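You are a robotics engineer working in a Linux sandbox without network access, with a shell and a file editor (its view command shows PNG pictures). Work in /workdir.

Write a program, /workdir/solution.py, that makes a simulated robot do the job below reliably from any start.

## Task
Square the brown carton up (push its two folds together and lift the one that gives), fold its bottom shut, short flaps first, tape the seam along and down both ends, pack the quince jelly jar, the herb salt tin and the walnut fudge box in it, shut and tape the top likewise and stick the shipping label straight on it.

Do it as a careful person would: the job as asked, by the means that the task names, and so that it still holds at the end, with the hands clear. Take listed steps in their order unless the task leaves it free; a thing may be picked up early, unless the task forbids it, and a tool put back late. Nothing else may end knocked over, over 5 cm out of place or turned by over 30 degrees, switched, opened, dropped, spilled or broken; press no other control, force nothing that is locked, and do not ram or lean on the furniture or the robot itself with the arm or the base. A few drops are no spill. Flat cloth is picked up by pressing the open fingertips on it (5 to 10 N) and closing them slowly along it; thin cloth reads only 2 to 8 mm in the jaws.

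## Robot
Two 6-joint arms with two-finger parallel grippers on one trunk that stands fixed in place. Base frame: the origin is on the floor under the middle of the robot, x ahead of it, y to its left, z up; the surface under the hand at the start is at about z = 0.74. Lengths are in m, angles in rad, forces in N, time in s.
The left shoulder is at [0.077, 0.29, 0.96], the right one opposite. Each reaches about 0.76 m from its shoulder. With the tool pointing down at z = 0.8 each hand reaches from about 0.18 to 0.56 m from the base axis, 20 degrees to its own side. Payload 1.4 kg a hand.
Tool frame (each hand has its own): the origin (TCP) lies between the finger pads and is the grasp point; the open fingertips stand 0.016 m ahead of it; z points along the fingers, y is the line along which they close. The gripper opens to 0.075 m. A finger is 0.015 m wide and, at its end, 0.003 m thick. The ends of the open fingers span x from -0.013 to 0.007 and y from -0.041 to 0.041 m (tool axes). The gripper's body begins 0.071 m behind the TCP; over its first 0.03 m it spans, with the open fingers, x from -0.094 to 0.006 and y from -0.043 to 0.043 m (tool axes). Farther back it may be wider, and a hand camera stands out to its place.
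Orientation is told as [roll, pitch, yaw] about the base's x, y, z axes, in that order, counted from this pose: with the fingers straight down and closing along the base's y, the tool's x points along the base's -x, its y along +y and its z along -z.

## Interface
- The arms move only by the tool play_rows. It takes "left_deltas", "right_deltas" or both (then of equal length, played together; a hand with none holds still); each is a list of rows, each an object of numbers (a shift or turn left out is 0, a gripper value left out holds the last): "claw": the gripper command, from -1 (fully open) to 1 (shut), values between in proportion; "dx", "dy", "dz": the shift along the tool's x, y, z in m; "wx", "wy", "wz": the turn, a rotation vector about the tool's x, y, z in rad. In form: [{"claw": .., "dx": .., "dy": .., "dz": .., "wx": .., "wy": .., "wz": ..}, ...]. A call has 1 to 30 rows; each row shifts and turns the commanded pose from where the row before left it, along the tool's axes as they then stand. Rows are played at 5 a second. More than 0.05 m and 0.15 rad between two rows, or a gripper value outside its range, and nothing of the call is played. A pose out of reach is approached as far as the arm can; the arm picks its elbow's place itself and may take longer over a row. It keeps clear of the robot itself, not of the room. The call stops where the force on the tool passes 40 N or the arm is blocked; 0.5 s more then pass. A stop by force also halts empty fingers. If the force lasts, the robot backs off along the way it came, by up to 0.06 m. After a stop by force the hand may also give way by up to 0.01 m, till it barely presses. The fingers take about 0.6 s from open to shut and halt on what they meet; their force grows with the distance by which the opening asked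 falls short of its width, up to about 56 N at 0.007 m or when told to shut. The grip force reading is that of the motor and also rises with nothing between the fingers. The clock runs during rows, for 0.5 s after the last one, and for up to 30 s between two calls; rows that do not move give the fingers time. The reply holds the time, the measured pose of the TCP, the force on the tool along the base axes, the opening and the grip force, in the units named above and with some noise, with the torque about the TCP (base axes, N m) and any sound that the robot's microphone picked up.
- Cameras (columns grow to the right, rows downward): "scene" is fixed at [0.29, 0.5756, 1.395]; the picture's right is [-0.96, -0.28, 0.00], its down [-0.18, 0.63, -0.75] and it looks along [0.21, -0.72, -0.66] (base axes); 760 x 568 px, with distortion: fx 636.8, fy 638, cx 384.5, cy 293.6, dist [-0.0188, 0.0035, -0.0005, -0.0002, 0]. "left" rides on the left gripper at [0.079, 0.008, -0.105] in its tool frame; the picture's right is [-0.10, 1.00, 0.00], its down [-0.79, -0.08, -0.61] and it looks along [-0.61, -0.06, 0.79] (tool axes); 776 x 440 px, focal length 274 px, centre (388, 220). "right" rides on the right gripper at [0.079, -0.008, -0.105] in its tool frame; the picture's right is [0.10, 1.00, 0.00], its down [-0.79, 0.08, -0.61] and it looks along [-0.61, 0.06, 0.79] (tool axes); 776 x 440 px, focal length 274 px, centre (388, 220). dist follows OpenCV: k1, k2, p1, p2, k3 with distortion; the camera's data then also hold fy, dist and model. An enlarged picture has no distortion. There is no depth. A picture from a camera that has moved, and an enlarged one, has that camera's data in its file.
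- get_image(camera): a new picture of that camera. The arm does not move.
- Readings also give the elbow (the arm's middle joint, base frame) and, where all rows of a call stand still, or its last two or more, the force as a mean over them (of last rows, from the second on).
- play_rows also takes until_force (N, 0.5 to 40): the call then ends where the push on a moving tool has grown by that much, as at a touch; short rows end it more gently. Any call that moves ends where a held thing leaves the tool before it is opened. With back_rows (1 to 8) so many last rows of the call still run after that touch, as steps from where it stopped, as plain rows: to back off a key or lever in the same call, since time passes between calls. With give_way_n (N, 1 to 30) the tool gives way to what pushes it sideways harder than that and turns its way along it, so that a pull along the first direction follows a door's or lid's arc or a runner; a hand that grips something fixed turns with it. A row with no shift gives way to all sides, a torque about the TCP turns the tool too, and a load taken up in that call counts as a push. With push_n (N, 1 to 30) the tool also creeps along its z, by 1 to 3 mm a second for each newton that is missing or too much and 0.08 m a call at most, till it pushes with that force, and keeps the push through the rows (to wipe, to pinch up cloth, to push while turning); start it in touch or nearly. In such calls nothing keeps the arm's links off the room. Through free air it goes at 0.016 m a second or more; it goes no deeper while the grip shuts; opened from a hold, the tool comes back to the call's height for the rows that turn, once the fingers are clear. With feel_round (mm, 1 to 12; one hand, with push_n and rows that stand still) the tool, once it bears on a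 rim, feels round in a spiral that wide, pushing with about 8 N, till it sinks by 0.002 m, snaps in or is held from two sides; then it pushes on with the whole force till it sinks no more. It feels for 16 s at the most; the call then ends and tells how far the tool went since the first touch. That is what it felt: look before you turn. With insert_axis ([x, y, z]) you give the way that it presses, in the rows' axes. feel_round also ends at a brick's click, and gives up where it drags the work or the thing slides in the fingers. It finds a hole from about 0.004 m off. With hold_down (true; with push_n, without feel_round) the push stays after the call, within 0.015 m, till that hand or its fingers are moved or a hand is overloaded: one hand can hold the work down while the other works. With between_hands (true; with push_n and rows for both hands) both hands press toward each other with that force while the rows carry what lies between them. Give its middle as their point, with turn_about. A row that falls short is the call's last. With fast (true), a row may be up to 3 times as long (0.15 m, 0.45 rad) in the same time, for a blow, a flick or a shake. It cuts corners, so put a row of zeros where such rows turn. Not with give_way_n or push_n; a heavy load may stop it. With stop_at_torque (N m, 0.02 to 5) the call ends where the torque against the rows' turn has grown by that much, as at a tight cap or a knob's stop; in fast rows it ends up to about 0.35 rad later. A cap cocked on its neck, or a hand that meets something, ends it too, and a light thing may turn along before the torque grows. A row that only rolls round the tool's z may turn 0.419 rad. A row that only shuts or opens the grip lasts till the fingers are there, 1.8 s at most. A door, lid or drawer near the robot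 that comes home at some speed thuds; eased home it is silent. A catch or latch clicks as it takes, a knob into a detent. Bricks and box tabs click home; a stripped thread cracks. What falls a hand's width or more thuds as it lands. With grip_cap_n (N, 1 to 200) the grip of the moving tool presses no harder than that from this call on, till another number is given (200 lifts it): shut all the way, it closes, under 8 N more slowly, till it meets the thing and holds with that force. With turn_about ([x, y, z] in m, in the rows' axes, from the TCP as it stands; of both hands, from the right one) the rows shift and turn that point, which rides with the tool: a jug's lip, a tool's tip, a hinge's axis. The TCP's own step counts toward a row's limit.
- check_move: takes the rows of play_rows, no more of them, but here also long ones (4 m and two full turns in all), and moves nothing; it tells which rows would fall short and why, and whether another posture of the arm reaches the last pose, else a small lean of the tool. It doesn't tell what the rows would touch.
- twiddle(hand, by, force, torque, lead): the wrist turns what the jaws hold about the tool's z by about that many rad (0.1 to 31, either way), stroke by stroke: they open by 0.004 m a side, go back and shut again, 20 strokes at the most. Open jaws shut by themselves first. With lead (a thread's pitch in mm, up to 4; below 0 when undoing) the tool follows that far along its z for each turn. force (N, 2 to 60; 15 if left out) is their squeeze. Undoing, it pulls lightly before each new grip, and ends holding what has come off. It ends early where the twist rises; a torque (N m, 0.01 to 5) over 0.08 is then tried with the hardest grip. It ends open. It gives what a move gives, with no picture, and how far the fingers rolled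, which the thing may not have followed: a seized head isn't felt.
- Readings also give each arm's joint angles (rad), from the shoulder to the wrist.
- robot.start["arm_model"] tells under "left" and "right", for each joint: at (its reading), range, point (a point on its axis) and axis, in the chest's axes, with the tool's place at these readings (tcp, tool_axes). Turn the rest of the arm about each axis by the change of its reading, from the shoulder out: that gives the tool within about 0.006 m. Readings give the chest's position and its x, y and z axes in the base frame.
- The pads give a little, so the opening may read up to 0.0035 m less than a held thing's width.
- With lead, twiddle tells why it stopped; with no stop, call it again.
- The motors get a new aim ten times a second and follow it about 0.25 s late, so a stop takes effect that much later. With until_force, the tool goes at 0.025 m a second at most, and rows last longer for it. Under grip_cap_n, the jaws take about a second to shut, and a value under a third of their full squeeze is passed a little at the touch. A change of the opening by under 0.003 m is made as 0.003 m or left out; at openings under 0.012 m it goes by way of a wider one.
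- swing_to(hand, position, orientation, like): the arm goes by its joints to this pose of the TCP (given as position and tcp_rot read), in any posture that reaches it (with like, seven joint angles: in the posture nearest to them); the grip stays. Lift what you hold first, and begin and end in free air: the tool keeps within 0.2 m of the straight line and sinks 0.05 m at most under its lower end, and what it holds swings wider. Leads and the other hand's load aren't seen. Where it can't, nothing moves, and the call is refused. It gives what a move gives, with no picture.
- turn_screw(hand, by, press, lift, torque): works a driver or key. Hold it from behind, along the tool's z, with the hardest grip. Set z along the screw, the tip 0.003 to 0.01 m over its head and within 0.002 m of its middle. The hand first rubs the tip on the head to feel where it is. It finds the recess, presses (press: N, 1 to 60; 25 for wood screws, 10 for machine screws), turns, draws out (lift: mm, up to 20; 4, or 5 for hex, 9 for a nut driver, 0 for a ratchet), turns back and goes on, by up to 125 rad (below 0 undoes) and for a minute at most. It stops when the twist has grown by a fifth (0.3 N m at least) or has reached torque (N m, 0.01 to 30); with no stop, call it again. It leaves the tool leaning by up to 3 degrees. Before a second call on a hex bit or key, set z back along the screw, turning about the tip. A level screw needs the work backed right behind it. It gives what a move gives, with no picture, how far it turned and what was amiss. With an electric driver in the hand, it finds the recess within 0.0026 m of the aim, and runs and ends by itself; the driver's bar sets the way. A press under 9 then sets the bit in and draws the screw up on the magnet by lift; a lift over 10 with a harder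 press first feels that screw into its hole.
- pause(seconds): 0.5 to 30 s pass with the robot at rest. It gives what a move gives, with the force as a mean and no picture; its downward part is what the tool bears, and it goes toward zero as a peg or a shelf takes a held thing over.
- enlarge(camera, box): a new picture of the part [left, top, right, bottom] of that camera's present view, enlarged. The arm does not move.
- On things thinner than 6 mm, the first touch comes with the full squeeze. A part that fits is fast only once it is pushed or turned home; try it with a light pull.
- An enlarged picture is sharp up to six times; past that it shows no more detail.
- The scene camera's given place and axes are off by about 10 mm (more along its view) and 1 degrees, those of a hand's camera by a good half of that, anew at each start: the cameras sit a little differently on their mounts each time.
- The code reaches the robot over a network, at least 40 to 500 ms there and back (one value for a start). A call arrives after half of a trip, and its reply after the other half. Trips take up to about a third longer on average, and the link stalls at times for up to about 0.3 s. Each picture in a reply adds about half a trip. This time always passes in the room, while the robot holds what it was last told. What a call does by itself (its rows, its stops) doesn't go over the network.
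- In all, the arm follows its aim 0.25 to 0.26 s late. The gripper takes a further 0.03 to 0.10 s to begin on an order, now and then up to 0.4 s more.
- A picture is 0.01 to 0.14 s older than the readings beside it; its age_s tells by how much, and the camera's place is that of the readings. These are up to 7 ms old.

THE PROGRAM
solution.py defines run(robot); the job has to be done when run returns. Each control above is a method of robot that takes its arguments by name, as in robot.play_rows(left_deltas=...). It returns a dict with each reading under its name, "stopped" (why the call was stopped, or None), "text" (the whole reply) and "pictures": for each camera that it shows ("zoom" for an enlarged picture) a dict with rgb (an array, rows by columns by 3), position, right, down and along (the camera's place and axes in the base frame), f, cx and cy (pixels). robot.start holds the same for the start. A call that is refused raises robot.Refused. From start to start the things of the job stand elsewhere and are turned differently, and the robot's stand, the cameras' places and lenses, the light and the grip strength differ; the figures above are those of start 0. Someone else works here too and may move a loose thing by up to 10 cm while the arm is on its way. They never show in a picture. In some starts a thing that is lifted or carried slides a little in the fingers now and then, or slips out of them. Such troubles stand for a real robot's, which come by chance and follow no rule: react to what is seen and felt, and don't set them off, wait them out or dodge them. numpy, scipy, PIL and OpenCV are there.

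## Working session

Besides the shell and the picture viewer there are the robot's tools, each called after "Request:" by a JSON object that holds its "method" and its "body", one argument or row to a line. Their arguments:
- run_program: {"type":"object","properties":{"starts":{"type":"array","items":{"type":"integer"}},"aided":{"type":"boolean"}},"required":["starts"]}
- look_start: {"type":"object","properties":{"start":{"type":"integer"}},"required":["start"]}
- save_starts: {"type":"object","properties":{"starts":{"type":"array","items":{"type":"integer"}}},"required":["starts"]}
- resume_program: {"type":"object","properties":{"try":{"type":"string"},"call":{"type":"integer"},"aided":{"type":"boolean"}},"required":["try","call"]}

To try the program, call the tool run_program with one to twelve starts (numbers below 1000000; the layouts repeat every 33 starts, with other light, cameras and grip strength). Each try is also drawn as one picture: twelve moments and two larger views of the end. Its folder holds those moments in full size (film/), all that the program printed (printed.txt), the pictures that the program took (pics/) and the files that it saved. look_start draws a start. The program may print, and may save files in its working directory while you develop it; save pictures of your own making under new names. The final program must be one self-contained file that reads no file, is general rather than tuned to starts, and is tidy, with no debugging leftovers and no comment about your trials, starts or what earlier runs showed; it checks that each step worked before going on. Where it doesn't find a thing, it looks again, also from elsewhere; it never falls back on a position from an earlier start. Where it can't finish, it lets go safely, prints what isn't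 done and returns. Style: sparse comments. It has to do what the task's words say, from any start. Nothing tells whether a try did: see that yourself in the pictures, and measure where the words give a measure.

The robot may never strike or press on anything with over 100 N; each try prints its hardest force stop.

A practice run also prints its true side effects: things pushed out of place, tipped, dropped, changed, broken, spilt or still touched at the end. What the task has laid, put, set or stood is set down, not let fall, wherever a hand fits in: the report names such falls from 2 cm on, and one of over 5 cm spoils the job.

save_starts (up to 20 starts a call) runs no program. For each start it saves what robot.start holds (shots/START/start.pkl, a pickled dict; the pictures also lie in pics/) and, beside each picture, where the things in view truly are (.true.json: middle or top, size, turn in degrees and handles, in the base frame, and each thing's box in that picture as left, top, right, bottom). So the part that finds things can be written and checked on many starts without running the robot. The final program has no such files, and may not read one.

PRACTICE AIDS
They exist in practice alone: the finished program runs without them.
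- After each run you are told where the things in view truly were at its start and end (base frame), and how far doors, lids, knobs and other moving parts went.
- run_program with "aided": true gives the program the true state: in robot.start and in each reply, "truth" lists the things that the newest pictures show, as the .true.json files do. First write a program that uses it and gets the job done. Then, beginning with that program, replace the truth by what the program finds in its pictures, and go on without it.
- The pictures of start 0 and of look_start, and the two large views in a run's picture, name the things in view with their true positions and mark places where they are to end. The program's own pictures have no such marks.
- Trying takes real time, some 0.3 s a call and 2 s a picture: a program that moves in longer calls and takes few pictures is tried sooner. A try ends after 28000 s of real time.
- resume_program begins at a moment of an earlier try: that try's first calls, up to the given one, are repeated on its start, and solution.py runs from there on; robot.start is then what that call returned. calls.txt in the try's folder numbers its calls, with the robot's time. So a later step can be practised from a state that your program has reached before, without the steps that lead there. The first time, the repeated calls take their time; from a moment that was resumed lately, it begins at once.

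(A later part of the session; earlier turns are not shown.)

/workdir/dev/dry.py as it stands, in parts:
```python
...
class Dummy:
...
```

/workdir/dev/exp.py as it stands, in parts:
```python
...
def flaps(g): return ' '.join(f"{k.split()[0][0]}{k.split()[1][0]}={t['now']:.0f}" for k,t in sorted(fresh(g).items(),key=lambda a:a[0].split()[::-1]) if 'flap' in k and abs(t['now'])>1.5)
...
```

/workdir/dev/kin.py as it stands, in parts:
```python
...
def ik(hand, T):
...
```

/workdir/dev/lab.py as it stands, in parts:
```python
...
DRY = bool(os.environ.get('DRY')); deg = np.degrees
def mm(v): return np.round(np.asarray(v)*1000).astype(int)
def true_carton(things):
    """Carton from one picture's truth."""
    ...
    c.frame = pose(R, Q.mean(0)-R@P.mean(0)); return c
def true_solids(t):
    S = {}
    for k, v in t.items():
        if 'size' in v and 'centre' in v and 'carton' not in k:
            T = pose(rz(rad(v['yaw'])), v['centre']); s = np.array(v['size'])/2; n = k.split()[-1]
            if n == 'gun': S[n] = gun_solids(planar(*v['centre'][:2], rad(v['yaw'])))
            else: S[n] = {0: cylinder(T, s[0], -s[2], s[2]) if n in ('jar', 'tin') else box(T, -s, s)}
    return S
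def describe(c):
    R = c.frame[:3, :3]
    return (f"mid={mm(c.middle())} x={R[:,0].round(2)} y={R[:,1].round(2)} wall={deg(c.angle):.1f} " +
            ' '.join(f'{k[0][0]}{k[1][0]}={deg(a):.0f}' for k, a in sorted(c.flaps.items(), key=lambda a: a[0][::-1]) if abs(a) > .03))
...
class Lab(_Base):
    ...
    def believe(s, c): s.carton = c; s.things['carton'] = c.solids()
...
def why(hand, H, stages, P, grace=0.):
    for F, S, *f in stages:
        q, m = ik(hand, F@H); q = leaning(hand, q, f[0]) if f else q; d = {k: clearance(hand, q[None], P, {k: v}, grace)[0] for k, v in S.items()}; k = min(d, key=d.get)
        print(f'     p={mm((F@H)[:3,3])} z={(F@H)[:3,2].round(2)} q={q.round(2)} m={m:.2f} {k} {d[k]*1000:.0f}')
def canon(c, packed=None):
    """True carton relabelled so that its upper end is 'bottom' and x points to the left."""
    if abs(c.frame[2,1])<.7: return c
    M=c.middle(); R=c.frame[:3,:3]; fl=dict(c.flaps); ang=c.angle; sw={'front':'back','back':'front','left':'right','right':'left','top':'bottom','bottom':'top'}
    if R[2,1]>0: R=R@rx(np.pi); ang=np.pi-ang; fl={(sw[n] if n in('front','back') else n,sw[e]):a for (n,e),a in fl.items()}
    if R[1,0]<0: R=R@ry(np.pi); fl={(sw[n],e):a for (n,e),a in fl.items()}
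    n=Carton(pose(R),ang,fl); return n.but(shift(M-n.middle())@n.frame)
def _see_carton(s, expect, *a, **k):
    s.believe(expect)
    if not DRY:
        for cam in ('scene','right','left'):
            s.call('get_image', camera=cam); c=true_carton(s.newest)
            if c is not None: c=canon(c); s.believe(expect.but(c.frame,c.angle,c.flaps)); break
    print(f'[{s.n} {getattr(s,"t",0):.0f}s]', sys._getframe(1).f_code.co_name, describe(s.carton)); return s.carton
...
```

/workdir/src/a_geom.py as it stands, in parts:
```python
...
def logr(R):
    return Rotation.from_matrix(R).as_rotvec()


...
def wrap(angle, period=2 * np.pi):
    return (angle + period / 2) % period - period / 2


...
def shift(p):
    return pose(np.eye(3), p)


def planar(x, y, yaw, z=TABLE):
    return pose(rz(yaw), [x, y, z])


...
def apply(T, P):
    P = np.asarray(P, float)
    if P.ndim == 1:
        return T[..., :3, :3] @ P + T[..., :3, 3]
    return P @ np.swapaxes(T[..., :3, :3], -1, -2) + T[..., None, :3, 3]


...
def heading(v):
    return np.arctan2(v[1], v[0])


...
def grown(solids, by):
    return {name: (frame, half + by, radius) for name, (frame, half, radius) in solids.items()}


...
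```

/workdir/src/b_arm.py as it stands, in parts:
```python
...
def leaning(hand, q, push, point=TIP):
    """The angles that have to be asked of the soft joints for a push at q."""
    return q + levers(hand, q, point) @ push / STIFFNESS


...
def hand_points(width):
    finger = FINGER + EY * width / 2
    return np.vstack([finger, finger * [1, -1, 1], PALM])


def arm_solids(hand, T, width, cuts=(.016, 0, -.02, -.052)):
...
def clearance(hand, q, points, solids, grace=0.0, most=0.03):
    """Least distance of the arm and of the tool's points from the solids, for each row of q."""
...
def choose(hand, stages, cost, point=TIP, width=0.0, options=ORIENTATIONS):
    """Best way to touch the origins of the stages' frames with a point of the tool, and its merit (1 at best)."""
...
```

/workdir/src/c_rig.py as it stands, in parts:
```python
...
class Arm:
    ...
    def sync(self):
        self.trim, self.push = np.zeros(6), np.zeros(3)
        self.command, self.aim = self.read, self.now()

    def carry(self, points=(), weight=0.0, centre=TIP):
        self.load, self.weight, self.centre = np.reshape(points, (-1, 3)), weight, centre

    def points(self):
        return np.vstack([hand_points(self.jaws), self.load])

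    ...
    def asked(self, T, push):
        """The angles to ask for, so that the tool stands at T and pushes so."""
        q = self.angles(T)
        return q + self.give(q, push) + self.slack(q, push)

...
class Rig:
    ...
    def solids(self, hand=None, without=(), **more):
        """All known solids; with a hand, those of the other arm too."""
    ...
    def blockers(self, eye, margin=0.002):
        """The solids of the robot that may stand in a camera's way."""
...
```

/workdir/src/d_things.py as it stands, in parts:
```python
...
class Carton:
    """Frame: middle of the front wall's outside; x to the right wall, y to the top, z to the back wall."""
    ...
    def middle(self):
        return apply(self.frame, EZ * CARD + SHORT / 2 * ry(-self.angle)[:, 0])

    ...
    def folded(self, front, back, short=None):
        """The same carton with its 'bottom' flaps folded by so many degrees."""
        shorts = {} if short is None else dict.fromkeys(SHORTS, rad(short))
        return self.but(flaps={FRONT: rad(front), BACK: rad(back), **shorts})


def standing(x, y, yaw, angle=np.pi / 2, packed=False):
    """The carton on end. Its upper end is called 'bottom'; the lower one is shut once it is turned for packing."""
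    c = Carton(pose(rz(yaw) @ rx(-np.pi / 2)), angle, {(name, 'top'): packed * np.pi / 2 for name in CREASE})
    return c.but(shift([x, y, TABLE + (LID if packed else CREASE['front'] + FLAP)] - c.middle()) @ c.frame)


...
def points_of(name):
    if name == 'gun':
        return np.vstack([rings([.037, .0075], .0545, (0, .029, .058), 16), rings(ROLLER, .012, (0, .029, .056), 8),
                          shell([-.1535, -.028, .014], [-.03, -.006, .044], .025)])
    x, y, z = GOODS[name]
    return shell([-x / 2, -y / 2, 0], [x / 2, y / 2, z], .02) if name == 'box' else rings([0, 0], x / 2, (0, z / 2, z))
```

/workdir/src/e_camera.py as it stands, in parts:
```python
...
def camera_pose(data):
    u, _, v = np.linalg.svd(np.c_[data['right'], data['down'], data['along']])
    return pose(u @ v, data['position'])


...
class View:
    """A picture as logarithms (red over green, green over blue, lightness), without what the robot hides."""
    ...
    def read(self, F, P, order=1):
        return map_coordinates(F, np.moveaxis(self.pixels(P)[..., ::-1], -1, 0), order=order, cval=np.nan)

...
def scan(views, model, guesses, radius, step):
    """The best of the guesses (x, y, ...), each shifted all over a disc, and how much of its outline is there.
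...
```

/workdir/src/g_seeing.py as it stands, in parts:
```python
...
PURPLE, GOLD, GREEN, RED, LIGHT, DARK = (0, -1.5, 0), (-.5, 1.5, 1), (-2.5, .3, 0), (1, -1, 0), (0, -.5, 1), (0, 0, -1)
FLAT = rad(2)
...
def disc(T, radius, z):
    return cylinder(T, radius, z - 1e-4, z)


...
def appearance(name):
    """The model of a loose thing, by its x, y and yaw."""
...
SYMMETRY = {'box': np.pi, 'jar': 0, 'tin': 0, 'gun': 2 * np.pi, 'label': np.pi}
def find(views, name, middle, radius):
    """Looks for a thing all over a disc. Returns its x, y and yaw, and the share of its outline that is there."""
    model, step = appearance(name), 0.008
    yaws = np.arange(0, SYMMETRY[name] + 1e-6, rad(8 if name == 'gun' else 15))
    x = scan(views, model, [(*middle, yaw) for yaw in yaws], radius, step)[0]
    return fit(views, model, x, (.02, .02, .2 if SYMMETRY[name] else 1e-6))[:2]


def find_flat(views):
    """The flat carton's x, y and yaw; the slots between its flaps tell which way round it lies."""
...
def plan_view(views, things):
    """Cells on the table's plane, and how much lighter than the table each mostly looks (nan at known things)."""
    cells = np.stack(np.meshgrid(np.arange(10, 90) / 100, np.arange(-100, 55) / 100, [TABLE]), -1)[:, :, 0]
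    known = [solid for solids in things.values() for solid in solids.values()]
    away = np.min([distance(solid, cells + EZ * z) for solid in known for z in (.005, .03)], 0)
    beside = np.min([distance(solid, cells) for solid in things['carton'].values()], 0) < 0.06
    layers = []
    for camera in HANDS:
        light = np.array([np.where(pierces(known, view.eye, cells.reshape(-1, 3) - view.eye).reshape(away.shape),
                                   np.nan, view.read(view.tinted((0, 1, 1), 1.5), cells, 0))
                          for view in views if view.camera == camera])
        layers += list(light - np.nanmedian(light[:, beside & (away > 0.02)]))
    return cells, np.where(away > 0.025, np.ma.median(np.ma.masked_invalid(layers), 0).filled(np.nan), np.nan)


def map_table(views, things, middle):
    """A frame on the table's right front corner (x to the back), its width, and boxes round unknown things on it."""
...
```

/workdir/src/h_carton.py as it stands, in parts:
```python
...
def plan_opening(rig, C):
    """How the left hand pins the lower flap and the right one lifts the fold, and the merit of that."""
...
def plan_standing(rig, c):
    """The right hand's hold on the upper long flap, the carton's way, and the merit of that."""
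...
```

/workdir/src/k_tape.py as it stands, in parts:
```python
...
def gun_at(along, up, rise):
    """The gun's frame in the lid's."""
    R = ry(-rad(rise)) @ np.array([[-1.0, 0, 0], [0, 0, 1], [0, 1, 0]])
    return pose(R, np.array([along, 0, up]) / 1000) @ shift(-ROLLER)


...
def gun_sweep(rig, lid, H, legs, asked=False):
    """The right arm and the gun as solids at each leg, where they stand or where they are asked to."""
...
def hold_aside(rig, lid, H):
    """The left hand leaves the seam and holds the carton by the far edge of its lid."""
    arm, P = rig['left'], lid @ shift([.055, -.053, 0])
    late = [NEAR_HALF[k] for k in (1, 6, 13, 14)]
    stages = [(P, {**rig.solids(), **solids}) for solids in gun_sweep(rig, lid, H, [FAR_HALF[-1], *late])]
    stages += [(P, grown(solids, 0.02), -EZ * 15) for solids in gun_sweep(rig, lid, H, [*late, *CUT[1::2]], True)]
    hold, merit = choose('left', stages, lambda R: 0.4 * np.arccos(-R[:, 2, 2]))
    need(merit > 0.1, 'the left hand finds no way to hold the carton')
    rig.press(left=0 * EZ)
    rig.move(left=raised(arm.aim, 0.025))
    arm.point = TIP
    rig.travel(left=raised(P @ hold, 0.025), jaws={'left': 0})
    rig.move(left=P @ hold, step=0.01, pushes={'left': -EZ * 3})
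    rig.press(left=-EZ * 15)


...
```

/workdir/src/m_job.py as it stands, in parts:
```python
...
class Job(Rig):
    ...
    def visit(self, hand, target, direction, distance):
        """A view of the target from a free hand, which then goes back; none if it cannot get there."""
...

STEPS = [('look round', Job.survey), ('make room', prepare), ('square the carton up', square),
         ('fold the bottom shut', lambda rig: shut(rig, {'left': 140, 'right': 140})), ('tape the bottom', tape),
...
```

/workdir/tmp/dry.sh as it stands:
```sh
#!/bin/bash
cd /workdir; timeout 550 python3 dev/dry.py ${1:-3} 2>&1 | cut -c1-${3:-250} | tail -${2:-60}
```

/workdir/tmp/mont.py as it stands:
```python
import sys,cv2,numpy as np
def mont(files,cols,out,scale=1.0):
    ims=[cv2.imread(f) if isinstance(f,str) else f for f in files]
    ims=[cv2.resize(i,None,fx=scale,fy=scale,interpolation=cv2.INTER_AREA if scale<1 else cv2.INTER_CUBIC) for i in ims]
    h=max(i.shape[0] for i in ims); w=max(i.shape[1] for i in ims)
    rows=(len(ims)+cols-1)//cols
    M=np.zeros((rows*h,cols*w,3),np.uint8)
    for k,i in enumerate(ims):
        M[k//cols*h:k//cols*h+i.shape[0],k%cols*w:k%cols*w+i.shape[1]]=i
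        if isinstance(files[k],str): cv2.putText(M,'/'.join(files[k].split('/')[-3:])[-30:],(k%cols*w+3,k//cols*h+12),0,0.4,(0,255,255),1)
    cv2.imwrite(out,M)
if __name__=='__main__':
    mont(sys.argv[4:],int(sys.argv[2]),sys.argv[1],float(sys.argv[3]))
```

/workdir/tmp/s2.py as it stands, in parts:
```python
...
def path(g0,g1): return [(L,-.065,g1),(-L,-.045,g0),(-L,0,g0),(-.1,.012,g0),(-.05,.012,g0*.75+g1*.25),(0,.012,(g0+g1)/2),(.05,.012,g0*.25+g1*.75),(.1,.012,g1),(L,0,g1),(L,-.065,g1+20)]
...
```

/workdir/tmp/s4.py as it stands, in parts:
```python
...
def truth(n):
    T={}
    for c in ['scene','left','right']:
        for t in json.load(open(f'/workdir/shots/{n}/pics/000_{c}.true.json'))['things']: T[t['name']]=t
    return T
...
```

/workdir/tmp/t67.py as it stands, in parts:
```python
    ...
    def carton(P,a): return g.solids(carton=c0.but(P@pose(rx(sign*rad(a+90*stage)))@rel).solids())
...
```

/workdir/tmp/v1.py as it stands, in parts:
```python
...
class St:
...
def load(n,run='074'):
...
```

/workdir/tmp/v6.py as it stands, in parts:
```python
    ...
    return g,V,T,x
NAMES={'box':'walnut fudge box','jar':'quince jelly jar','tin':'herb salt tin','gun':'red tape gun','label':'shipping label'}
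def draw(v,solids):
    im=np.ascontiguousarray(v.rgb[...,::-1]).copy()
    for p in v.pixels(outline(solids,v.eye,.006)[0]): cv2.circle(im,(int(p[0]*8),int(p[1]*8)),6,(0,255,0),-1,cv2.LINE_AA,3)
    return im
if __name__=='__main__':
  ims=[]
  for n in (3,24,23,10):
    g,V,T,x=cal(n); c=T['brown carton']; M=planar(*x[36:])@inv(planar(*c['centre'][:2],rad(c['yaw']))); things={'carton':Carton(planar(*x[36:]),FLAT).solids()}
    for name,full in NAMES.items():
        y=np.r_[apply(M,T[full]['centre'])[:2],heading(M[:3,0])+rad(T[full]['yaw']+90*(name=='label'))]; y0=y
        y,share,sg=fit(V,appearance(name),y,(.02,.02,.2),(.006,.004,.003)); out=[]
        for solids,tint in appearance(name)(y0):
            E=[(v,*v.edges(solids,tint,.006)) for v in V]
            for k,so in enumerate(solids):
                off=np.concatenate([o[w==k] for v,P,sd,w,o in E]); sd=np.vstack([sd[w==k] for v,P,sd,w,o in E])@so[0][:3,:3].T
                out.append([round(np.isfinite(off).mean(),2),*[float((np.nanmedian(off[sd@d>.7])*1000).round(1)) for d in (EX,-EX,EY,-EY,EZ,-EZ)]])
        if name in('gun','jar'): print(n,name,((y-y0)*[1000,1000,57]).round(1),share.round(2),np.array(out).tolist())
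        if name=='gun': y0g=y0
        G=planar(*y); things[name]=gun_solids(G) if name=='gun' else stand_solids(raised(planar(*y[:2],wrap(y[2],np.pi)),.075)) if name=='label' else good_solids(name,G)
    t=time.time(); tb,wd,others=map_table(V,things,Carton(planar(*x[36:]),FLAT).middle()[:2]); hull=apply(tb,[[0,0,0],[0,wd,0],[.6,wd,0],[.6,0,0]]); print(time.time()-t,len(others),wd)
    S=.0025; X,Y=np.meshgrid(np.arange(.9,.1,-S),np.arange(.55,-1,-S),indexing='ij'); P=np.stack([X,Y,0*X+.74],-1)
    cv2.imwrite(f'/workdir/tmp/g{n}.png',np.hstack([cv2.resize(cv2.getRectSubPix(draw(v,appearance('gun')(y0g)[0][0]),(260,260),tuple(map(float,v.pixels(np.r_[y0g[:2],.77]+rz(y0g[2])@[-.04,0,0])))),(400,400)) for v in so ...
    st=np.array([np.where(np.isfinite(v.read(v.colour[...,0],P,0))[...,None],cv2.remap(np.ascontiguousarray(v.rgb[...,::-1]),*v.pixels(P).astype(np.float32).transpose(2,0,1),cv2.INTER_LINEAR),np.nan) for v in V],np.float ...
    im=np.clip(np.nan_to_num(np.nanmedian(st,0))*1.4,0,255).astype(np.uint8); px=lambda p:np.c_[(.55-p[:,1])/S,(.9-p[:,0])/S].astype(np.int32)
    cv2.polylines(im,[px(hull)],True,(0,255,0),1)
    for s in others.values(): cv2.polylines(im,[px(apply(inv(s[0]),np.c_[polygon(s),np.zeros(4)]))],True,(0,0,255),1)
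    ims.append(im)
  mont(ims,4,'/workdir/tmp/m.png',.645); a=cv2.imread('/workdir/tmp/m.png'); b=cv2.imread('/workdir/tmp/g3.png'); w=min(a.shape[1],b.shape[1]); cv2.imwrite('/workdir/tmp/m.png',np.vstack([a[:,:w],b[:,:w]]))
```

```bash
cd /workdir; cp dev/lab.py dev/lab_old.py; python - <<'E'
s=open('/workdir/dev/lab_old.py').read()
a=s.index("def true_solids"); b=s.index("def describe"); c=s.index("_Base = "); d=s.index("def canon"); e=s.index("def _see_carton")
w=s[s.index("def why"):d]
new=s[:a]+s[b:c]+w+s[d:e]+'''
NAMES={'box':'walnut fudge box','jar':'quince jelly jar','tin':'herb salt tin','gun':'red tape gun','label':'shipping label'}
OPT=dict(cheat=True,debug=True,quiet=False)
def _getstate(v): return {k:x for k,x in v.__dict__.items() if k!='colour'}
def _setstate(v,d):
    v.__dict__.update(d); red,green,blue=np.log(cv2.GaussianBlur(v.rgb.astype(np.float32),(0,0),.6)+4).transpose(2,0,1)
    v.colour=np.dstack([red-green,green-blue,(red+green+blue)/3]); v.colour[~v.free]=np.nan
View.__getstate__=_getstate; View.__setstate__=_setstate
def caller(k=2): return sys._getframe(k).f_code.co_name
def cdiff(c,t):
    d=logr(c.frame[:3,:3]@t.frame[:3,:3].T); fl=[f'{k[0][0]}{k[1][0]}{deg(c.flaps.get(k,0)-a):+.0f}' for k,a in t.flaps.items() if abs(c.flaps.get(k,0)-a)>.1]
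    e=(c.middle()-t.middle())*1000; bad=np.linalg.norm(e)>6 or np.linalg.norm(d)>.06 or abs(c.angle-t.angle)>.08
    return f"err={e.round(1)} rot={deg(d).round(1)} wall{deg(c.angle-t.angle):+.1f} {' '.join(fl)}",bad
class Lab(Job):
    def __init__(s, robot):
        s.n=0; s.t=0; s.truth={}; s.tc=None; s.M=np.eye(4); s.fits=[]; s.take(robot.start); Job.__init__(s,robot)
    def take(s,r):
        if r.get('truth') and not DRY:
            for t in r['truth']: s.truth[t['name']]=t
            s.tc=true_carton(r['truth']) or s.tc
    def true(s): return canon(s.tc.but(s.M@s.tc.frame))
    def true_place(s,name):
        t=s.truth[NAMES[name]]; return s.M@planar(*t['centre'][:2],rad(t['yaw']+90*(name=='label')))
    def call(s,name,**k):
        r=Job.call(s,name,**k); s.n+=1; s.take(r)
        if 'left_position' in r:
            s.t=r['time']; extra=[l for l in r['text'].split('\\n') if l.strip() and not l.startswith(('time','left_','right_','chest','left joints','right joints'))]
            if extra: print('  TEXT',s.n,' / '.join(extra)[:200])
        return r
    def play(s,paths,jaws=None,pushes=None,**o):
        if DRY:
            out={}
            for h,p in paths.items():
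                q=ik(h,np.array(p[::2]+p[-1:]))[0]; P=np.vstack([hand_points(np.ravel((jaws or {}).get(h,s[h].jaws))[-1]),s[h].load])
                for k,v in s.solids(None if len(paths)==2 else h,['carton']).items():
                    if k!='table' and (d:=clearance(h,q,P,{k:v}).min())<.003 and not (k.split()[0] in NAMES and k.split()[0]==getattr(s,'cur',0)): out[h[0]+':'+k]=int(d*1000)
            if len(paths)==2:
                d=min(clearance('right',ik('right',paths['right'][min(i,len(paths['right'])-1)])[0][None],s['right'].points(),arm_solids('left',paths['left'][min(i,len(paths['left'])-1)],s['left'].jaws))[0] for i in range(0,max(map(len,paths.values())),2))
                if d<.005: out['arms']=int(d*1000)
            f=sys._getframe(1)
            while f.f_code.co_name in('move','press','grip','settle','trace','together','play'): f=f.f_back
            if out: print('  CLOSE',f.f_code.co_name,f.f_lineno,out)
        r=Job.play(s,paths,jaws,pushes,**o)
        if DRY:
            for h,w in (jaws or {}).items():
                if np.ravel(w)[-1]==0:
                    f=sys._getframe(1); W=.002
                    while f:
                        if f.f_code.co_name=='pick_up': W=GRIPS[f.f_locals['name']][0]
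                        f=f.f_back
                    s[h].width=s.robot.w[h]=W
        elif r: print('  CUT',s.n,r)
        return r
    def survey(s):
        if not DRY:
            Job.survey(s); print('  found',*[f"{k} {mm((s.places[k]-s.true_place(k))[:2,3])}" for k in NAMES if NAMES[k] in s.truth],'table',mm(s.table[:2,3]),deg(heading(s.table[:3,0])).round(),s.width,len(s.things['others'])); return
        L=pickle.load(open('/workdir/dev/layouts.pkl','rb'))[s.robot.n]; s.believe(Carton(L['carton'],FLAT)); s.table,s.width,s.things['others']=L['table']
        for k in NAMES: s.note(k,L[k])
        for h in HANDS: s.robot.T[h]=s[h].read=ASIDE[h]; s[h].sync()
    def debug_cal(s,x,a,b):
        t=s.truth['brown carton']; s.M=planar(*x[36:])@inv(planar(*t['centre'][:2],rad(t['yaw'])))
        print(f'  cal {np.median(abs(a)):.2f} {np.median(abs(b)):.2f}',deg(x[:6]).round(1),deg(x[12:18]).round(1),'trunk',mm(x[30:36]),'flat',mm(x[36:38]),deg(x[38]).round())
    def see(s,name,hand,**k):
        s.cur=name
        if DRY:
            if k: s.visit(hand,s.places[name][:3,3]+EZ*.04,[.4,0,-1],.22)
            return s.places[name]
        s.truth.pop(NAMES[name],None); before=s.places[name]; s.seen=[]
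        try: G=Job.see(s,name,hand,**k)
        finally: pickle.dump((s.seen,name,before,s.true_place(name) if NAMES[name] in s.truth else None),open(f'see_{s.n:03}.pkl','wb'))
        if NAMES[name] in s.truth:
            T=s.true_place(name); print(f'[{s.n} {s.t:.0f}s] {caller()} {name} at',mm(G[:2,3]),'moved',mm((G-before)[:2,3]),'err',((G-T)[:2,3]*1000).round(1),deg(wrap(heading(G[:3,0])-heading(T[:3,0]),SYMMETRY[name] or 1e-9)).round(1),'tilt',s.truth[NAMES[name]].get('tilt'),len(s.seen))
        return G
    def view(s,*a,**k):
        if DRY: return None
        v=Job.view(s,*a,**k); s.seen=getattr(s,'seen',[])[-7:]+[v]; return v
    def debug_fit(s,views,guesses,radius,c,share,error):
        s.fits.append(f"{''.join(v.camera[0] for v in views)}:{share:.2f}/{error*1000:.1f}"); s.last=(views,guesses,radius)
    def see_carton(s,*guesses,**k):
        if DRY: s.believe(guesses[0]); return s.carton
        s.fits=[]
        try: c=Job.see_carton(s,*guesses,**k)
        except Failed:
            if not OPT['cheat']: raise
            c=guesses[0]
        finally: pickle.dump((*s.last,s.true()),open(f'fit_{s.n:03}.pkl','wb'))
        t=s.true(); text,bad=cdiff(c,t); print(f'[{s.n} {s.t:.0f}s]',caller(),describe(t),'|',text,*s.fits,'BAD'*int(bad))
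        if bad and OPT['cheat']:
            g=min(guesses,key=lambda g:gap(g.frame,t.frame)[1]+abs(g.angle-t.angle)); s.believe(g.but(t.frame,t.angle if g.angle!=FLAT else None,{k:a for k,a in t.flaps.items() if g.flaps.get(k)!=np.pi/2}))
        return s.carton
    def debug(s,tag):
        if DRY or not OPT['debug']: return
        s.call('get_image',camera='scene'); c=s.true(); F=c.lid() if abs(c.frame[2,1])>.7 else c.frame
        print(f'[{s.n} {s.t:.0f}s] ({tag})',describe(c),*[f"{h[0]}:{mm(apply(inv(F)@s[h].now(),s[h].point))} e={mm(F[:3,:3].T@(apply(s[h].now(),s[h].point)-apply(s[h].aim,s[h].point)))}" for h in HANDS])
    def mark(s,name):
        if not DRY: pickle.dump({k:v for k,v in s.__dict__.items() if k not in('robot','seen','last')},open(f'mark_{name}.pkl','wb')); print('MARK',name,'call',s.n)
def describe(c):
    R=c.frame[:3,:3]
    return (f"{mm(c.middle())} yaw={deg(heading(R[:,0])):.0f} up={R[2,1]:.2f} wall={deg(c.angle):.1f} "+' '.join(f'{k[0][0]}{k[1][0]}={deg(a):.0f}' for k,a in sorted(c.flaps.items(),key=lambda a:a[0][::-1]) if abs(a)>.05 and not(k[1]=='top' and abs(a-1.57)<.1)))
_best_of=best_of
def best_of(hand,options,*a,**k):
    i,m=_best_of(hand,options,*a,**k); f=sys._getframe(1)
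    if (f.f_code.co_name=='select' or (f.f_code.co_name=='choose' and f.f_locals['spread'] is None)) and m<(.45 if OPT['quiet'] else .7):
        T=a[0][0][0]@(options[i] if np.ndim(options)==3 else options[0,i]); print(f"  low {hand[0]} {f.f_locals.get('what',caller(3))}: m={m:.2f} z={T[:3,2].round(2)}")
        if m<.2 and np.ndim(options)==3 and not OPT['quiet']: why(hand,options[i],a[0],a[1])
    return i,m
if DRY: feel_height=(lambda f: lambda rig,hand,T,push: f(rig,hand,T,push)*0+apply(T,TIP)[2]-TABLE)(feel_height)
def start(robot,steps,mark=None):
    if mark:
        g=Lab.__new__(Lab); g.__dict__.update(pickle.load(open(f'/workdir/runs/{mark}.pkl','rb'))); g.robot=robot
        if DRY: robot.T={h:g[h].command for h in HANDS}; robot.w={h:g[h].width for h in HANDS}
    else: g=Lab(robot)
    for k in steps:
        try:
            if callable(k): k(g)
            else: STEPS[k][1](g); g.mark(f's{k}')
        except Failed as e:
            print('FAILED',k,e)
            if DRY and not OPT['quiet']: raise
            break
    return g
'''
open('/workdir/dev/lab.py','w').write(new)
s=open('/workdir/src/g_seeing.py').read()
s=s.replace("for camera in HANDS:\n        light","for camera in {view.camera for view in views}:\n        light")
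open('/workdir/src/g_seeing.py','w').write(s)
E
cat > tmp/lay2.py <<'E'
import sys; sys.path.insert(0,'/workdir/tmp')
from v1 import *
import json
from mont import mont
out={}; ims=[]
for n in range(33):
    st=St(n); g=Job(st); T={}
    for c in ['scene','left','right']:
        for t in json.load(open(f'/workdir/shots/{n}/pics/000_{c}.true.json'))['things']: T[t['name']]=t
    V=[View(c,d,camera_pose(d),g.blockers(camera_pose(d)[:3,3],.012)) for c,d in st.start['pictures'].items()]; sc=[v for v in V if v.camera=='scene']; L={}
    if 'brown carton' in T: t=T['brown carton']; L['carton']=planar(*t['centre'][:2],rad(t['yaw']))
    else: L['carton']=planar(*find_flat(sc))
    note=''
    for k,full in NAMES.items():
        if full in T and 'centre' in T[full]: t=T[full]; L[k]=planar(*t['centre'][:2],rad(t['yaw']+90*(k=='label')))
        else:
            if k=='gun':
                def m(x): return [([disc(planar(*x)@shift([.037,.008,0]),.0365,.053)],RED)]
                x,sco=scan(sc,m,[(.45,-.48,0)],.2,.005); x=fit(sc,appearance('gun'),x,(.003,.003,.3),(.03,.02,.01))[0]; note+=f' gun{sco:.2f}'
            else: x,sco=find(sc,k,(.47,.1),.2); note+=f' {k}{sco:.2f}'
            L[k]=planar(*x)
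        g.note(k,L[k])
    g.believe(Carton(L['carton'],FLAT)); tb,wd,oth=map_table(sc,g.things,g.carton.middle()[:2]); 
    f=apply(inv(tb),g.carton.middle()); tb=tb@shift([0,f[1]-.62,0]); L['table']=(tb,1.27,{})
    out[n]=L; print(n,'flat',mm(L['carton'][:2,3]),int(deg(heading(L['carton'][:3,0]))),'gun',mm(L['gun'][:2,3]),int(deg(heading(L['gun'][:3,0]))),'edge',mm(f[0]),int(deg(heading(tb[:3,0]))),note)
pickle.dump(out,open('/workdir/dev/layouts.pkl','wb'))
E
python -W ignore tmp/lay2.py
```

```text
0 flat [514 -99] -78 gun [ 503 -435] 12 edge 90 -59 
1 flat [445 -71] -110 gun [ 386 -400] 0 edge 230 -1  gun0.44
2 flat [ 441 -183] -95 gun [ 550 -515] 15 edge 170 -3  gun0.49
3 flat [ 445 -167] -90 gun [ 491 -541] 1 edge 170 0  gun0.49
4 flat [ 491 -227] -78 gun [ 452 -558] -2 edge 340 9 
5 flat [ 521 -193] -63 gun [ 552 -523] 23 edge 270 3 
6 flat [522 -22] -117 gun [ 486 -340] 0 edge 250 -2  gun0.20
7 flat [ 436 -164] -112 gun [ 451 -540] -1 edge 210 1  gun0.49
8 flat [474   5] -108 gun [ 640 -470] 0 edge 190 3  gun0.01
9 flat [ 469 -104] -73 gun [ 448 -431] -2 edge 250 0  gun0.49
10 flat [ 390 -141] -98 gun [ 392 -454] 3 edge 170 0  gun0.48
11 flat [ 408 -154] -63 gun [ 445 -483] -1 edge 290 -1 
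12 flat [ 474 -157] -88 gun [ 435 -510] -3 edge 230 -2  gun0.45
13 flat [ 440 -147] -117 gun [ 465 -524] 9 edge 160 1  gun0.49
14 flat [438 -75] -79 gun [ 456 -439] -14 edge 200 0 
15 flat [ 488 -129] -116 gun [ 361 -500] -9 edge 240 5  gun0.15
16 flat [ 504 -198] -99 gun [ 565 -330] 0 edge 260 1  gun0.02
17 flat [ 475 -179] -75 gun [ 555 -405] -3 edge 250 1  gun0.05
18 flat [ 413 -213] -83 gun [ 427 -513] -1 edge 230 0  gun0.49
19 flat [467 -61] -87 gun [ 520 -380] -1 edge 210 0  gun0.49
20 flat [427 -97] -85 gun [ 486 -477] 3 edge 180 7  gun0.49
21 flat [419 -21] -63 gun [ 456 -350] 11 edge 210 0  gun0.49
22 flat [ 478 -128] -61 gun [ 536 -450] 4 edge 340 19  gun0.49
23 flat [ 543 -111] -108 gun [ 552 -487] 0 edge 160 1  gun0.49
24 flat [ 422 -152] -168 gun [ 295 -372] -51 edge 240 0 
25 flat [446 -51] -59 gun [ 525 -452] 7 edge 240 0  gun0.49
26 flat [454 -63] -114 gun [ 575 -535] 0 edge 200 4  gun0.02
27 flat [496 -17] -90 gun [ 524 -386] 0 edge 230 -9  gun0.49
28 flat [ 502 -115] -70 gun [ 458 -500] 2 edge 260 -2  gun0.35
29 flat [ 485 -181] -96 gun [ 527 -527] 5 edge 230 0  gun0.49
30 flat [ 446 -157] -74 gun [ 543 -461] 17 edge 340 3  gun0.49
31 flat [ 505 -193] -108 gun [ 443 -567] 5 edge 250 2 
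32 flat [ 522 -169] -85 gun [ 502 -483] 3 edge 230 0 
```

```bash
cd /workdir; python - <<'E'
import sys; sys.path.insert(0,'/workdir/dev')
from lab import *
D=pickle.load(open('dev/layouts.pkl','rb'))
for n,L in D.items():
    m=Carton(L['carton'],FLAT).middle(); L['table']=(planar(m[0]-.19,m[1]-.6,0) if n!=24 else planar(.42,-.22,rad(-43))@shift([-.19,-.6,0]),1.27,{})
    if n in(6,8,15,16,17,26): L['gun']=planar(m[0]+.01,m[1]-.3,0)
    if n==3: L['gun']=planar(.464,-.54,0)
    if n==10: L['gun']=planar(.379,-.465,0)
pickle.dump(D,open('dev/layouts.pkl','wb'))
E
cat > solution.py <<'E'
import sys; sys.path.insert(0,'/workdir/dev')
from lab import *
def run(robot): start(robot,range(11))
E
time bash tmp/dry.sh 3 50
```

```text
Traceback (most recent call last):
  File "/workdir/dev/dry.py", line 38, in <module>
    d=Dummy(int(sys.argv[1])); runpy.run_path('/workdir/solution.py')['run'](d); print('dry ok',d.t)
                               ~~~~~~~~~~~~~~~~~~~~~~~~~~~~~~~~~~~~~~~~~~~~~^^^
  File "/workdir/solution.py", line 3, in run
    def run(robot): start(robot,range(11))
                    ~~~~~^^^^^^^^^^^^^^^^^
  File "/workdir/dev/lab.py", line 152, in start
    else: STEPS[k][1](g); g.mark(f's{k}')
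          ~~~~~~~~~~~^^^
  File "/workdir/src/m_job.py", line 12, in survey
    flat = calibrate(self, views, angles)
  File "/workdir/src/f_survey.py", line 82, in calibrate
    scene, focal = views[-1].T, views[0].f
                   ^^^^^^^^^^^
AttributeError: 'NoneType' object has no attribute 'T'
real	0m1.909s
user	0m1.791s
sys	0m0.195s
```

```bash
cd /workdir; sed -i "s/('look round', Job.survey)/('look round', lambda rig: rig.survey())/" src/m_job.py; time bash tmp/dry.sh 3 50
```

```text
  low l square the carton: m=0.35 z=[ 0.38 -0.67 -0.64]
  low l fold a short flap: m=0.27 z=[-0.03 -0.55 -0.83]
  low r fold a short flap: m=0.34 z=[ 0.31  0.44 -0.84]
  low l fold a short flap: m=0.27 z=[-0.03 -0.55 -0.83]
  low r fold a short flap: m=0.34 z=[ 0.31  0.44 -0.84]
  low l bend a long flap: m=0.41 z=[ 0.67 -0.67 -0.31]
  low l bend a long flap: m=0.58 z=[ 0.67 -0.67 -0.31]
  low r take the gun: m=0.52 z=[ 0.3   0.17 -0.94]
  CLOSE tape 106 {'l:load': 0}
  CLOSE tape 107 {'l:load': 0}
  CLOSE travel 227 {'l:load': 0}
  low r fold a short flap: m=0.56 z=[ 0.22  0.36 -0.91]
  low r fold a short flap: m=0.56 z=[ 0.22  0.36 -0.91]
  low l bend a long flap: m=0.39 z=[ 0.7  -0.7  -0.17]
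  low l bend a long flap: m=0.26 z=[ 0.67 -0.67 -0.31]
  low r take the gun: m=0.52 z=[ 0.3   0.17 -0.94]
  low l hold_aside: m=-0.02 z=[ 0.08 -0.14 -0.99]
     p=[ 461 -112  865] z=[ 0.08 -0.14 -0.99] q=[ 0.86  1.3   0.24  1.45  1.54 -2.02] m=-0.00 carton ('front', 'bottom') 0
     p=[ 461 -112  865] z=[ 0.08 -0.14 -0.99] q=[ 0.86  1.3   0.24  1.45  1.54 -2.02] m=-0.00 roll -38
     p=[ 461 -112  865] z=[ 0.08 -0.14 -0.99] q=[ 0.86  1.3   0.24  1.45  1.54 -2.02] m=-0.00 roll -26
     p=[ 461 -112  865] z=[ 0.08 -0.14 -0.99] q=[ 0.86  1.3   0.24  1.45  1.54 -2.02] m=-0.00 right arm 6 -25
     p=[ 461 -112  865] z=[ 0.08 -0.14 -0.99] q=[ 0.86  1.3   0.24  1.45  1.54 -2.02] m=-0.00 right arm 6 -9
     p=[ 461 -112  865] z=[ 0.08 -0.14 -0.99] q=[ 0.86  1.4   0.3   1.54  1.49 -2.01] m=-0.00 right arm 9 -42
     p=[ 461 -112  865] z=[ 0.08 -0.14 -0.99] q=[ 0.86  1.4   0.3   1.54  1.49 -2.01] m=-0.00 right arm 9 -42
     p=[ 461 -112  865] z=[ 0.08 -0.14 -0.99] q=[ 0.86  1.4   0.3   1.54  1.49 -2.01] m=-0.00 right arm 6 -42
     p=[ 461 -112  865] z=[ 0.08 -0.14 -0.99] q=[ 0.86  1.4   0.3   1.54  1.49 -2.01] m=-0.00 roll -42
     p=[ 461 -112  865] z=[ 0.08 -0.14 -0.99] q=[ 0.86  1.4   0.3   1.54  1.49 -2.01] m=-0.00 right arm 9 -42
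     p=[ 461 -112  865] z=[ 0.08 -0.14 -0.99] q=[ 0.86  1.4   0.3   1.54  1.49 -2.01] m=-0.00 right arm 9 -42
FAILED 8 the left hand finds no way to hold the carton
Traceback (most recent call last):
  File "/workdir/dev/dry.py", line 38, in <module>
    d=Dummy(int(sys.argv[1])); runpy.run_path('/workdir/solution.py')['run'](d); print('dry ok',d.t)
                               ~~~~~~~~~~~~~~~~~~~~~~~~~~~~~~~~~~~~~~~~~~~~~^^^
  File "/workdir/solution.py", line 3, in run
    def run(robot): start(robot,range(11))
                    ~~~~~^^^^^^^^^^^^^^^^^
  File "/workdir/dev/lab.py", line 152, in start
    else: STEPS[k][1](g); g.mark(f's{k}')
          ~~~~~~~~~~~^^^
  File "/workdir/src/k_tape.py", line 101, in tape
    hold_aside(rig, lid, H)
    ~~~~~~~~~~^^^^^^^^^^^^^
  File "/workdir/src/k_tape.py", line 79, in hold_aside
    need(merit > 0.1, 'the left hand finds no way to hold the carton')
    ~~~~^^^^^^^^^^^^^^^^^^^^^^^^^^^^^^^^^^^^^^^^^^^^^^^^^^^^^^^^^^^^^^
  File "/workdir/src/a_geom.py", line 20, in need
    raise Failed(what)
lab.Failed: the left hand finds no way to hold the carton
real	0m15.238s
user	0m14.979s
sys	0m0.139s
```

```bash
cd /workdir; cat >> dev/lab.py <<'E'
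if DRY:
    _now=Arm.now; Arm.now=lambda s: s.aim if hasattr(s,'aim') else _now(s)
E
python - <<'E'
s=open('/workdir/dev/lab.py').read()
s=s.replace("s.robot.T[h]=s[h].read=ASIDE[h]; s[h].sync()","s.robot.T[h]=s[h].read=s[h].aim=ASIDE[h]; s[h].sync()").replace("if k!='table' and (d:=","if k not in('table','load') and (d:=")
open('/workdir/dev/lab.py','w').write(s)
E
cat > tmp/h1.py <<'E'
import sys,os; os.environ['DRY']='1'; sys.path.insert(0,'/workdir/tmp')
from v1 import *
OPT['quiet']=True
g=Lab(St(3)); H=BACKHAND; a=g['right']; a.carry(apply(inv(H),points_of('gun')),4.5,apply(inv(H),GRIPS['gun'][4])); a.point=apply(inv(H),ROLLER)
import lab; lab.best_of=lab._best_of
for packed in (False,True):
  for dx,dy,dyaw in ((0,0,0),(0,0,4),(0,0,-4),(.012,0,0),(-.012,0,0),(0,.015,0),(0,-.015,0)):
    x,y,yaw=SPOT[packed]; c=standing(x+dx,y+dy,yaw+rad(dyaw),packed=packed).folded(90,90,90); g.believe(c); lid=c.lid(); out=[]
    late=[NEAR_HALF[k] for k in (1,6,13,14)]; S1=gun_sweep(g,lid,H,[FAR_HALF[-1],*late]); S2=gun_sweep(g,lid,H,[*late,*CUT[1::2]],True)
    for u,v in ((.055,-.053),(.03,-.055),(.055,-.062),(.08,-.06),(.01,-.06)):
        P=lid@shift([u,v,0]); st=[(P,{**g.solids(),**s}) for s in S1]+[(P,grown(s,.02),-EZ*15) for s in S2]
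        out.append(round(choose('left',st,lambda R:.4*np.arccos(-R[:,2,2]))[1],2))
    legs=FAR_HALF+NEAR_HALF+CUT; q=np.array([a.asked(lid@gun_at(*l[:3])@H,lid[:3,:3]@[l[3],0,l[4]]) for l in legs])
    print(packed,dx,dy,dyaw,np.array(out),'right margin',ik('right',fk('right',q))[1].min().round(2),np.minimum(q-LOW,HIGH-q).min(0).round(2),'trunk',mm(clearance('right',q,hand_points(.022),TRUNK).min()))
E
python tmp/h1.py
```

```text
False 0 0 0 [0.69 0.64 0.8  0.71 0.71] right margin 0.47 [1.61 1.05 0.5  0.88 0.47 1.1 ] trunk 30
False 0 0 4 [0.67 0.72 0.81 0.79 0.75] right margin 0.41 [1.58 0.98 0.41 0.86 0.48 1.08] trunk 30
False 0 0 -4 [0.58 0.44 0.73 0.75 0.62] right margin 0.43 [1.64 1.11 0.6  0.92 0.43 1.12] trunk 30
False 0.012 0 0 [0.62 0.63 0.78 0.7  0.72] right margin 0.51 [1.65 1.09 0.51 0.85 0.52 1.08] trunk 30
False -0.012 0 0 [0.73 0.65 0.83 0.8  0.77] right margin 0.43 [1.57 1.03 0.5  0.92 0.43 1.12] trunk 30
False 0 0.015 0 [0.73 0.66 0.8  0.73 0.75] right margin 0.47 [1.6  1.11 0.56 0.89 0.47 1.1 ] trunk 30
False 0 -0.015 0 [0.63 0.66 0.8  0.72 0.71] right margin 0.45 [1.62 1.   0.45 0.88 0.48 1.09] trunk 30
True 0 0 0 [-0.02  0.61  0.68  0.68  0.66] right margin 0.39 [1.69 1.16 0.39 0.42 0.53 1.06] trunk 23
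True 0 0 4 [0.46 0.6  0.68 0.68 0.67] right margin 0.29 [1.67 1.09 0.29 0.35 0.48 1.04] trunk 18
True 0 0 -4 [0.   0.46 0.65 0.66 0.53] right margin 0.49 [1.72 1.21 0.49 0.5  0.51 1.08] trunk 27
True 0.012 0 0 [0.   0.45 0.66 0.68 0.66] right margin 0.4 [1.74 1.2  0.4  0.4  0.54 1.05] trunk 28
True -0.012 0 0 [0.46 0.58 0.72 0.68 0.71] right margin 0.37 [1.65 1.12 0.37 0.45 0.51 1.08] trunk 11
True 0 0.015 0 [0.33 0.46 0.7  0.68 0.66] right margin 0.44 [1.68 1.21 0.44 0.46 0.54 1.07] trunk 23
True 0 -0.015 0 [0.52 0.56 0.67 0.68 0.66] right margin 0.33 [1.7  1.11 0.33 0.39 0.5  1.06] trunk 22
```

```bash
cd /workdir; sed -i 's/lid @ shift(\[.055, -.053, 0\])/lid @ shift([.06, -.06, 0])/' src/k_tape.py
cat > tmp/dall.py <<'E'
"""dry runs over layouts: python tmp/dall.py steps(comma) layouts..."""
import sys,os; os.environ['DRY']='1'; os.environ['OMP_NUM_THREADS']='1'; os.environ['OPENBLAS_NUM_THREADS']='1'; sys.path.insert(0,'/workdir/dev')
import io,contextlib,multiprocessing,traceback
from dry import Dummy
from lab import *
import lab
OPT['quiet']=True
def spy(name,f):
    o=getattr(lab,name)
    def w(*a,**k):
        r=o(*a,**k); t=f(r,*a)
        if t: print(' ',t)
        return r
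    setattr(lab,name,w)
spy('slide_flat',lambda r,g,D:f"slide{mm(D[:2,3]-g.c0[:2,3])}{deg(wrap(heading(D[:3,0])-heading(g.c0[:3,0]))):.0f}")
spy('flat_goal',lambda r,g:setattr(g,'c0',g.carton.frame))
spy('put_down',lambda r,g,h,n,G,H:f"{n}{mm(G[:2,3])}"+(f"{deg(heading(G[:3,0])):.0f}" if n=='gun' else '') if caller(3)!='tape' and caller(3)!='return_gun' else 0)
def one(n):
    f=io.StringIO(); t=time.time(); d=Dummy(n)
    with contextlib.redirect_stdout(f):
        try: start(d,eval(sys.argv[1]))
        except Exception: print('EXC',traceback.format_exc()[-400:])
    L=[]
    for l in f.getvalue().split('\n'):
        l=l.strip().split(' z=')[0]
        if l and l not in L and not any(k in l for k in os.environ.get('SKIP','zzz').split(',')): L.append(l)
    return f'{n} ({time.time()-t:.0f}s,{d.t:.0f}s): '+'; '.join(L)
with multiprocessing.Pool(2) as p:
    for r in p.imap(one,list(map(int,sys.argv[2:])) or range(33)): print(r[:420],flush=True)
E
time SKIP="low l square" python tmp/dall.py "[0,1,2]"
```

```text
0 (3s,117s): gun[ 380 -660]30; jar[490 140]; slide[-25  30]0
1 (2s,86s): gun[ 360 -660]30
2 (6s,125s): gun[ 360 -660]30; jar[390 200]; slide[75 30]0
3 (5s,115s): gun[ 360 -660]30; jar[390  40]; slide[50  0]0
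4 (3s,134s): gun[ 360 -680]10; jar[370  40]; box[370 180]; slide[49  1]-20
5 (3s,100s): gun[ 400 -660]20; CLOSE slide_flat 96 {'l:jar ': 0}; slide[23 37]-20
6 (2s,107s): gun[ 360 -640]30; jar[430 320]
7 (3s,114s): gun[ 360 -660]30; jar[270  20]; slide[ 0 30]0
8 (2s,103s): gun[ 360 -620]40; jar[370 340]
9 (2s,99s): gun[ 360 -660]30; slide[12 33]-10
10 (4s,115s): gun[ 360 -660]30; jar[330 220]; slide[62 27]-10
11 (5s,98s): gun[ 360 -660]30; slide[73 37]-20
12 (3s,98s): gun[ 360 -660]30; slide[25 30]0
13 (2s,87s): gun[ 360 -660]30
14 (3s,117s): gun[ 360 -660]30; jar[410 260]; slide[25  0]0
15 (3s,123s): gun[ 360 -660]30; box[370 120]; jar[430 220]
16 (2s,86s): gun[ 360 -660]30
17 (3s,97s): gun[ 360 -660]30; slide[ 0 30]0
18 (1s,0s): FAILED 1 the flat carton lies out of reach
19 (2s,87s): gun[ 360 -660]30
20 (4s,99s): gun[ 360 -660]30; slide[50  0]0
21 (4s,118s): gun[ 360 -640]30; jar[530 340]; slide[23 37]-20; CLOSE feel_height 104 {'l:slab': 2}; CLOSE feel_height 105 {'l:slab': 2}
22 (4s,133s): gun[ 360 -660]30; box[390 220]; jar[390 100]; slide[-14  35]-10
23 (2s,114s): gun[ 360 -660]30; jar[510 260]
24 (0s,0s): FAILED 1 the flat carton lies out of reach
25 (3s,121s): gun[ 360 -660]30; jar[530 260]; slide[ 0 30]0
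26 (2s,105s): gun[ 360 -660]30; jar[290  80]
27 (2s,86s): gun[ 360 -640]30
28 (2s,98s): gun[ 380 -660]30; slide[12  3]-10
29 (2s,87s): gun[ 360 -660]30
30 (3s,97s): gun[ 360 -660]30; slide[25 30]0
31 (3s,98s): gun[ 360 -660]30; slide[25  0]0
32 (0s,0s): FAILED 1 the flat carton lies out of reach
real	0m46.591s
user	1m28.322s
sys	0m0.714s
```

```bash
cd /workdir; cat > tmp/h2.py <<'E'
import sys,os; os.environ['DRY']='1'; sys.path.insert(0,'/workdir/dev')
from dry import Dummy
from lab import *
import lab
log=[]
def spy(hand,options,stages,points,*a,**k):
    i,m=lab._best_of(hand,options,stages,points,*a,**k); worst=(9,'')
    for n,(F,S,*f) in enumerate(stages):
        q,mg=ik(hand,F@options[i]); q=leaning(hand,q,f[0]) if f else q; worst=min(worst,(mg/.3,f's{n}q{np.minimum(q-LOW,HIGH-q).argmin()+1}'))
        for key,v in S.items(): worst=min(worst,(clearance(hand,q[None],points,{key:v})[0]/.012,f's{n}{key}'))
    log.append(f'{m:.2f}'+(f'({worst[1]})' if m<.55 else '')); return i,m
lab.best_of=spy
for n in range(33):
    g=Lab(Dummy(n)); g.survey(); del g.things['gun']; log.clear(); C=g.carton.frame
    plan_opening(g,C); m=plan_standing(g,Carton(C,rad(45)))[2]; print(n,mm(C[:2,3]),int(deg(heading(C[:3,0]))),*log,f'{m:.2f}')
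E
python tmp/h2.py
```

```text
0 [514 -99] -78 1.00 0.99 1.00 0.97
1 [445 -71] -110 1.00 1.00 0.90 0.87
2 [ 441 -183] -95 1.00 1.00 0.02(s0q3) 0.02(s0q3) 0.02(s0q3) -0.01
3 [ 445 -167] -90 1.00 0.96 0.30(s0q3) 0.30(s0q3) 0.28(s6q4) 0.27
4 [ 491 -227] -78 1.00 1.00 0.19(s5q4) -0.29(s0q6) -0.47(s0q6) 0.16
5 [ 521 -193] -63 0.89 1.00 -0.73(s0q6) -1.00(s4q6) -1.00(s4q6) -0.76
6 [522 -22] -117 1.00 1.00 1.00 0.97
7 [ 436 -164] -112 1.00 1.00 0.36(s0q3) 0.35(s5q4) -0.04(s0q3) 0.33
8 [474   5] -108 1.00 1.00 1.00 0.97
9 [ 469 -104] -73 1.00 0.93 0.69 0.69 0.69 0.66
10 [ 390 -141] -98 0.00(s2slab) 1.00 0.00(s0slab) -0.20(s5q4) -0.20(s6q4) -0.03
11 [ 408 -154] -63 1.00 1.00 -0.62(s0q6) -0.83(s0q6) -1.00(s4q6) -0.65
12 [ 474 -157] -88 1.00 1.00 0.50(s0q6) 0.50(s0q6) 0.54(s0q6) 0.47
13 [ 440 -147] -117 1.00 1.00 0.82 0.42(s0q3) 0.42(s0q3) 0.79
14 [438 -75] -79 1.00 1.00 0.40(s0q3) 0.40(s0q3) 0.44(s0q3) 0.37
15 [ 488 -129] -116 1.00 1.00 0.87 0.87 0.50(s6q4) 0.84
16 [ 504 -198] -99 1.00 1.00 0.60 0.60 0.40(s6q4) 0.57
17 [ 475 -179] -75 1.00 1.00 0.13(s0q6) 0.03(s0q6) -0.34(s5q4) 0.10
18 [ 413 -213] -83 0.87 0.99 0.02(s0q6) -0.04(s0q6) -0.07(s0q6) -0.01
19 [467 -61] -87 1.00 1.00 0.58 0.40(s0q3) 0.43(s0q3) 0.55
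20 [427 -97] -85 1.00 1.00 0.22(s0q3) 0.22(s0q3) 0.22(s0q3) 0.19
21 [419 -21] -63 1.00 0.79 0.71 0.77 0.69 0.71
22 [ 478 -128] -61 1.00 0.99 -0.22(s0q6) -0.67(s0q6) -1.00(s4q6) -0.25
23 [ 543 -111] -108 1.00 1.00 1.00 0.97
24 [ 422 -152] -168 1.00 -0.04(s1slab) 0.97 0.94
25 [446 -51] -59 1.00 0.56 0.42(s5q4) 0.49(s0q6) -0.02(s0q6) 0.43
26 [454 -63] -114 1.00 1.00 1.00 0.97
27 [496 -17] -90 1.00 1.00 1.00 0.97
28 [ 502 -115] -70 1.00 0.95 0.61 0.40(s5q4) 0.03(s5q4) 0.32
29 [ 485 -181] -96 1.00 1.00 0.54(s0q3) 0.54(s0q3) 0.40(s6q4) 0.51
30 [ 446 -157] -74 1.00 1.00 0.31(s0q6) 0.27(s0q6) -0.14(s5q4) 0.28
31 [ 505 -193] -108 1.00 1.00 0.50(s0q3) 0.26(s0q3) 0.28(s0q3) 0.47
32 [ 522 -169] -85 1.00 1.00 1.00 0.91 0.69 0.86
```

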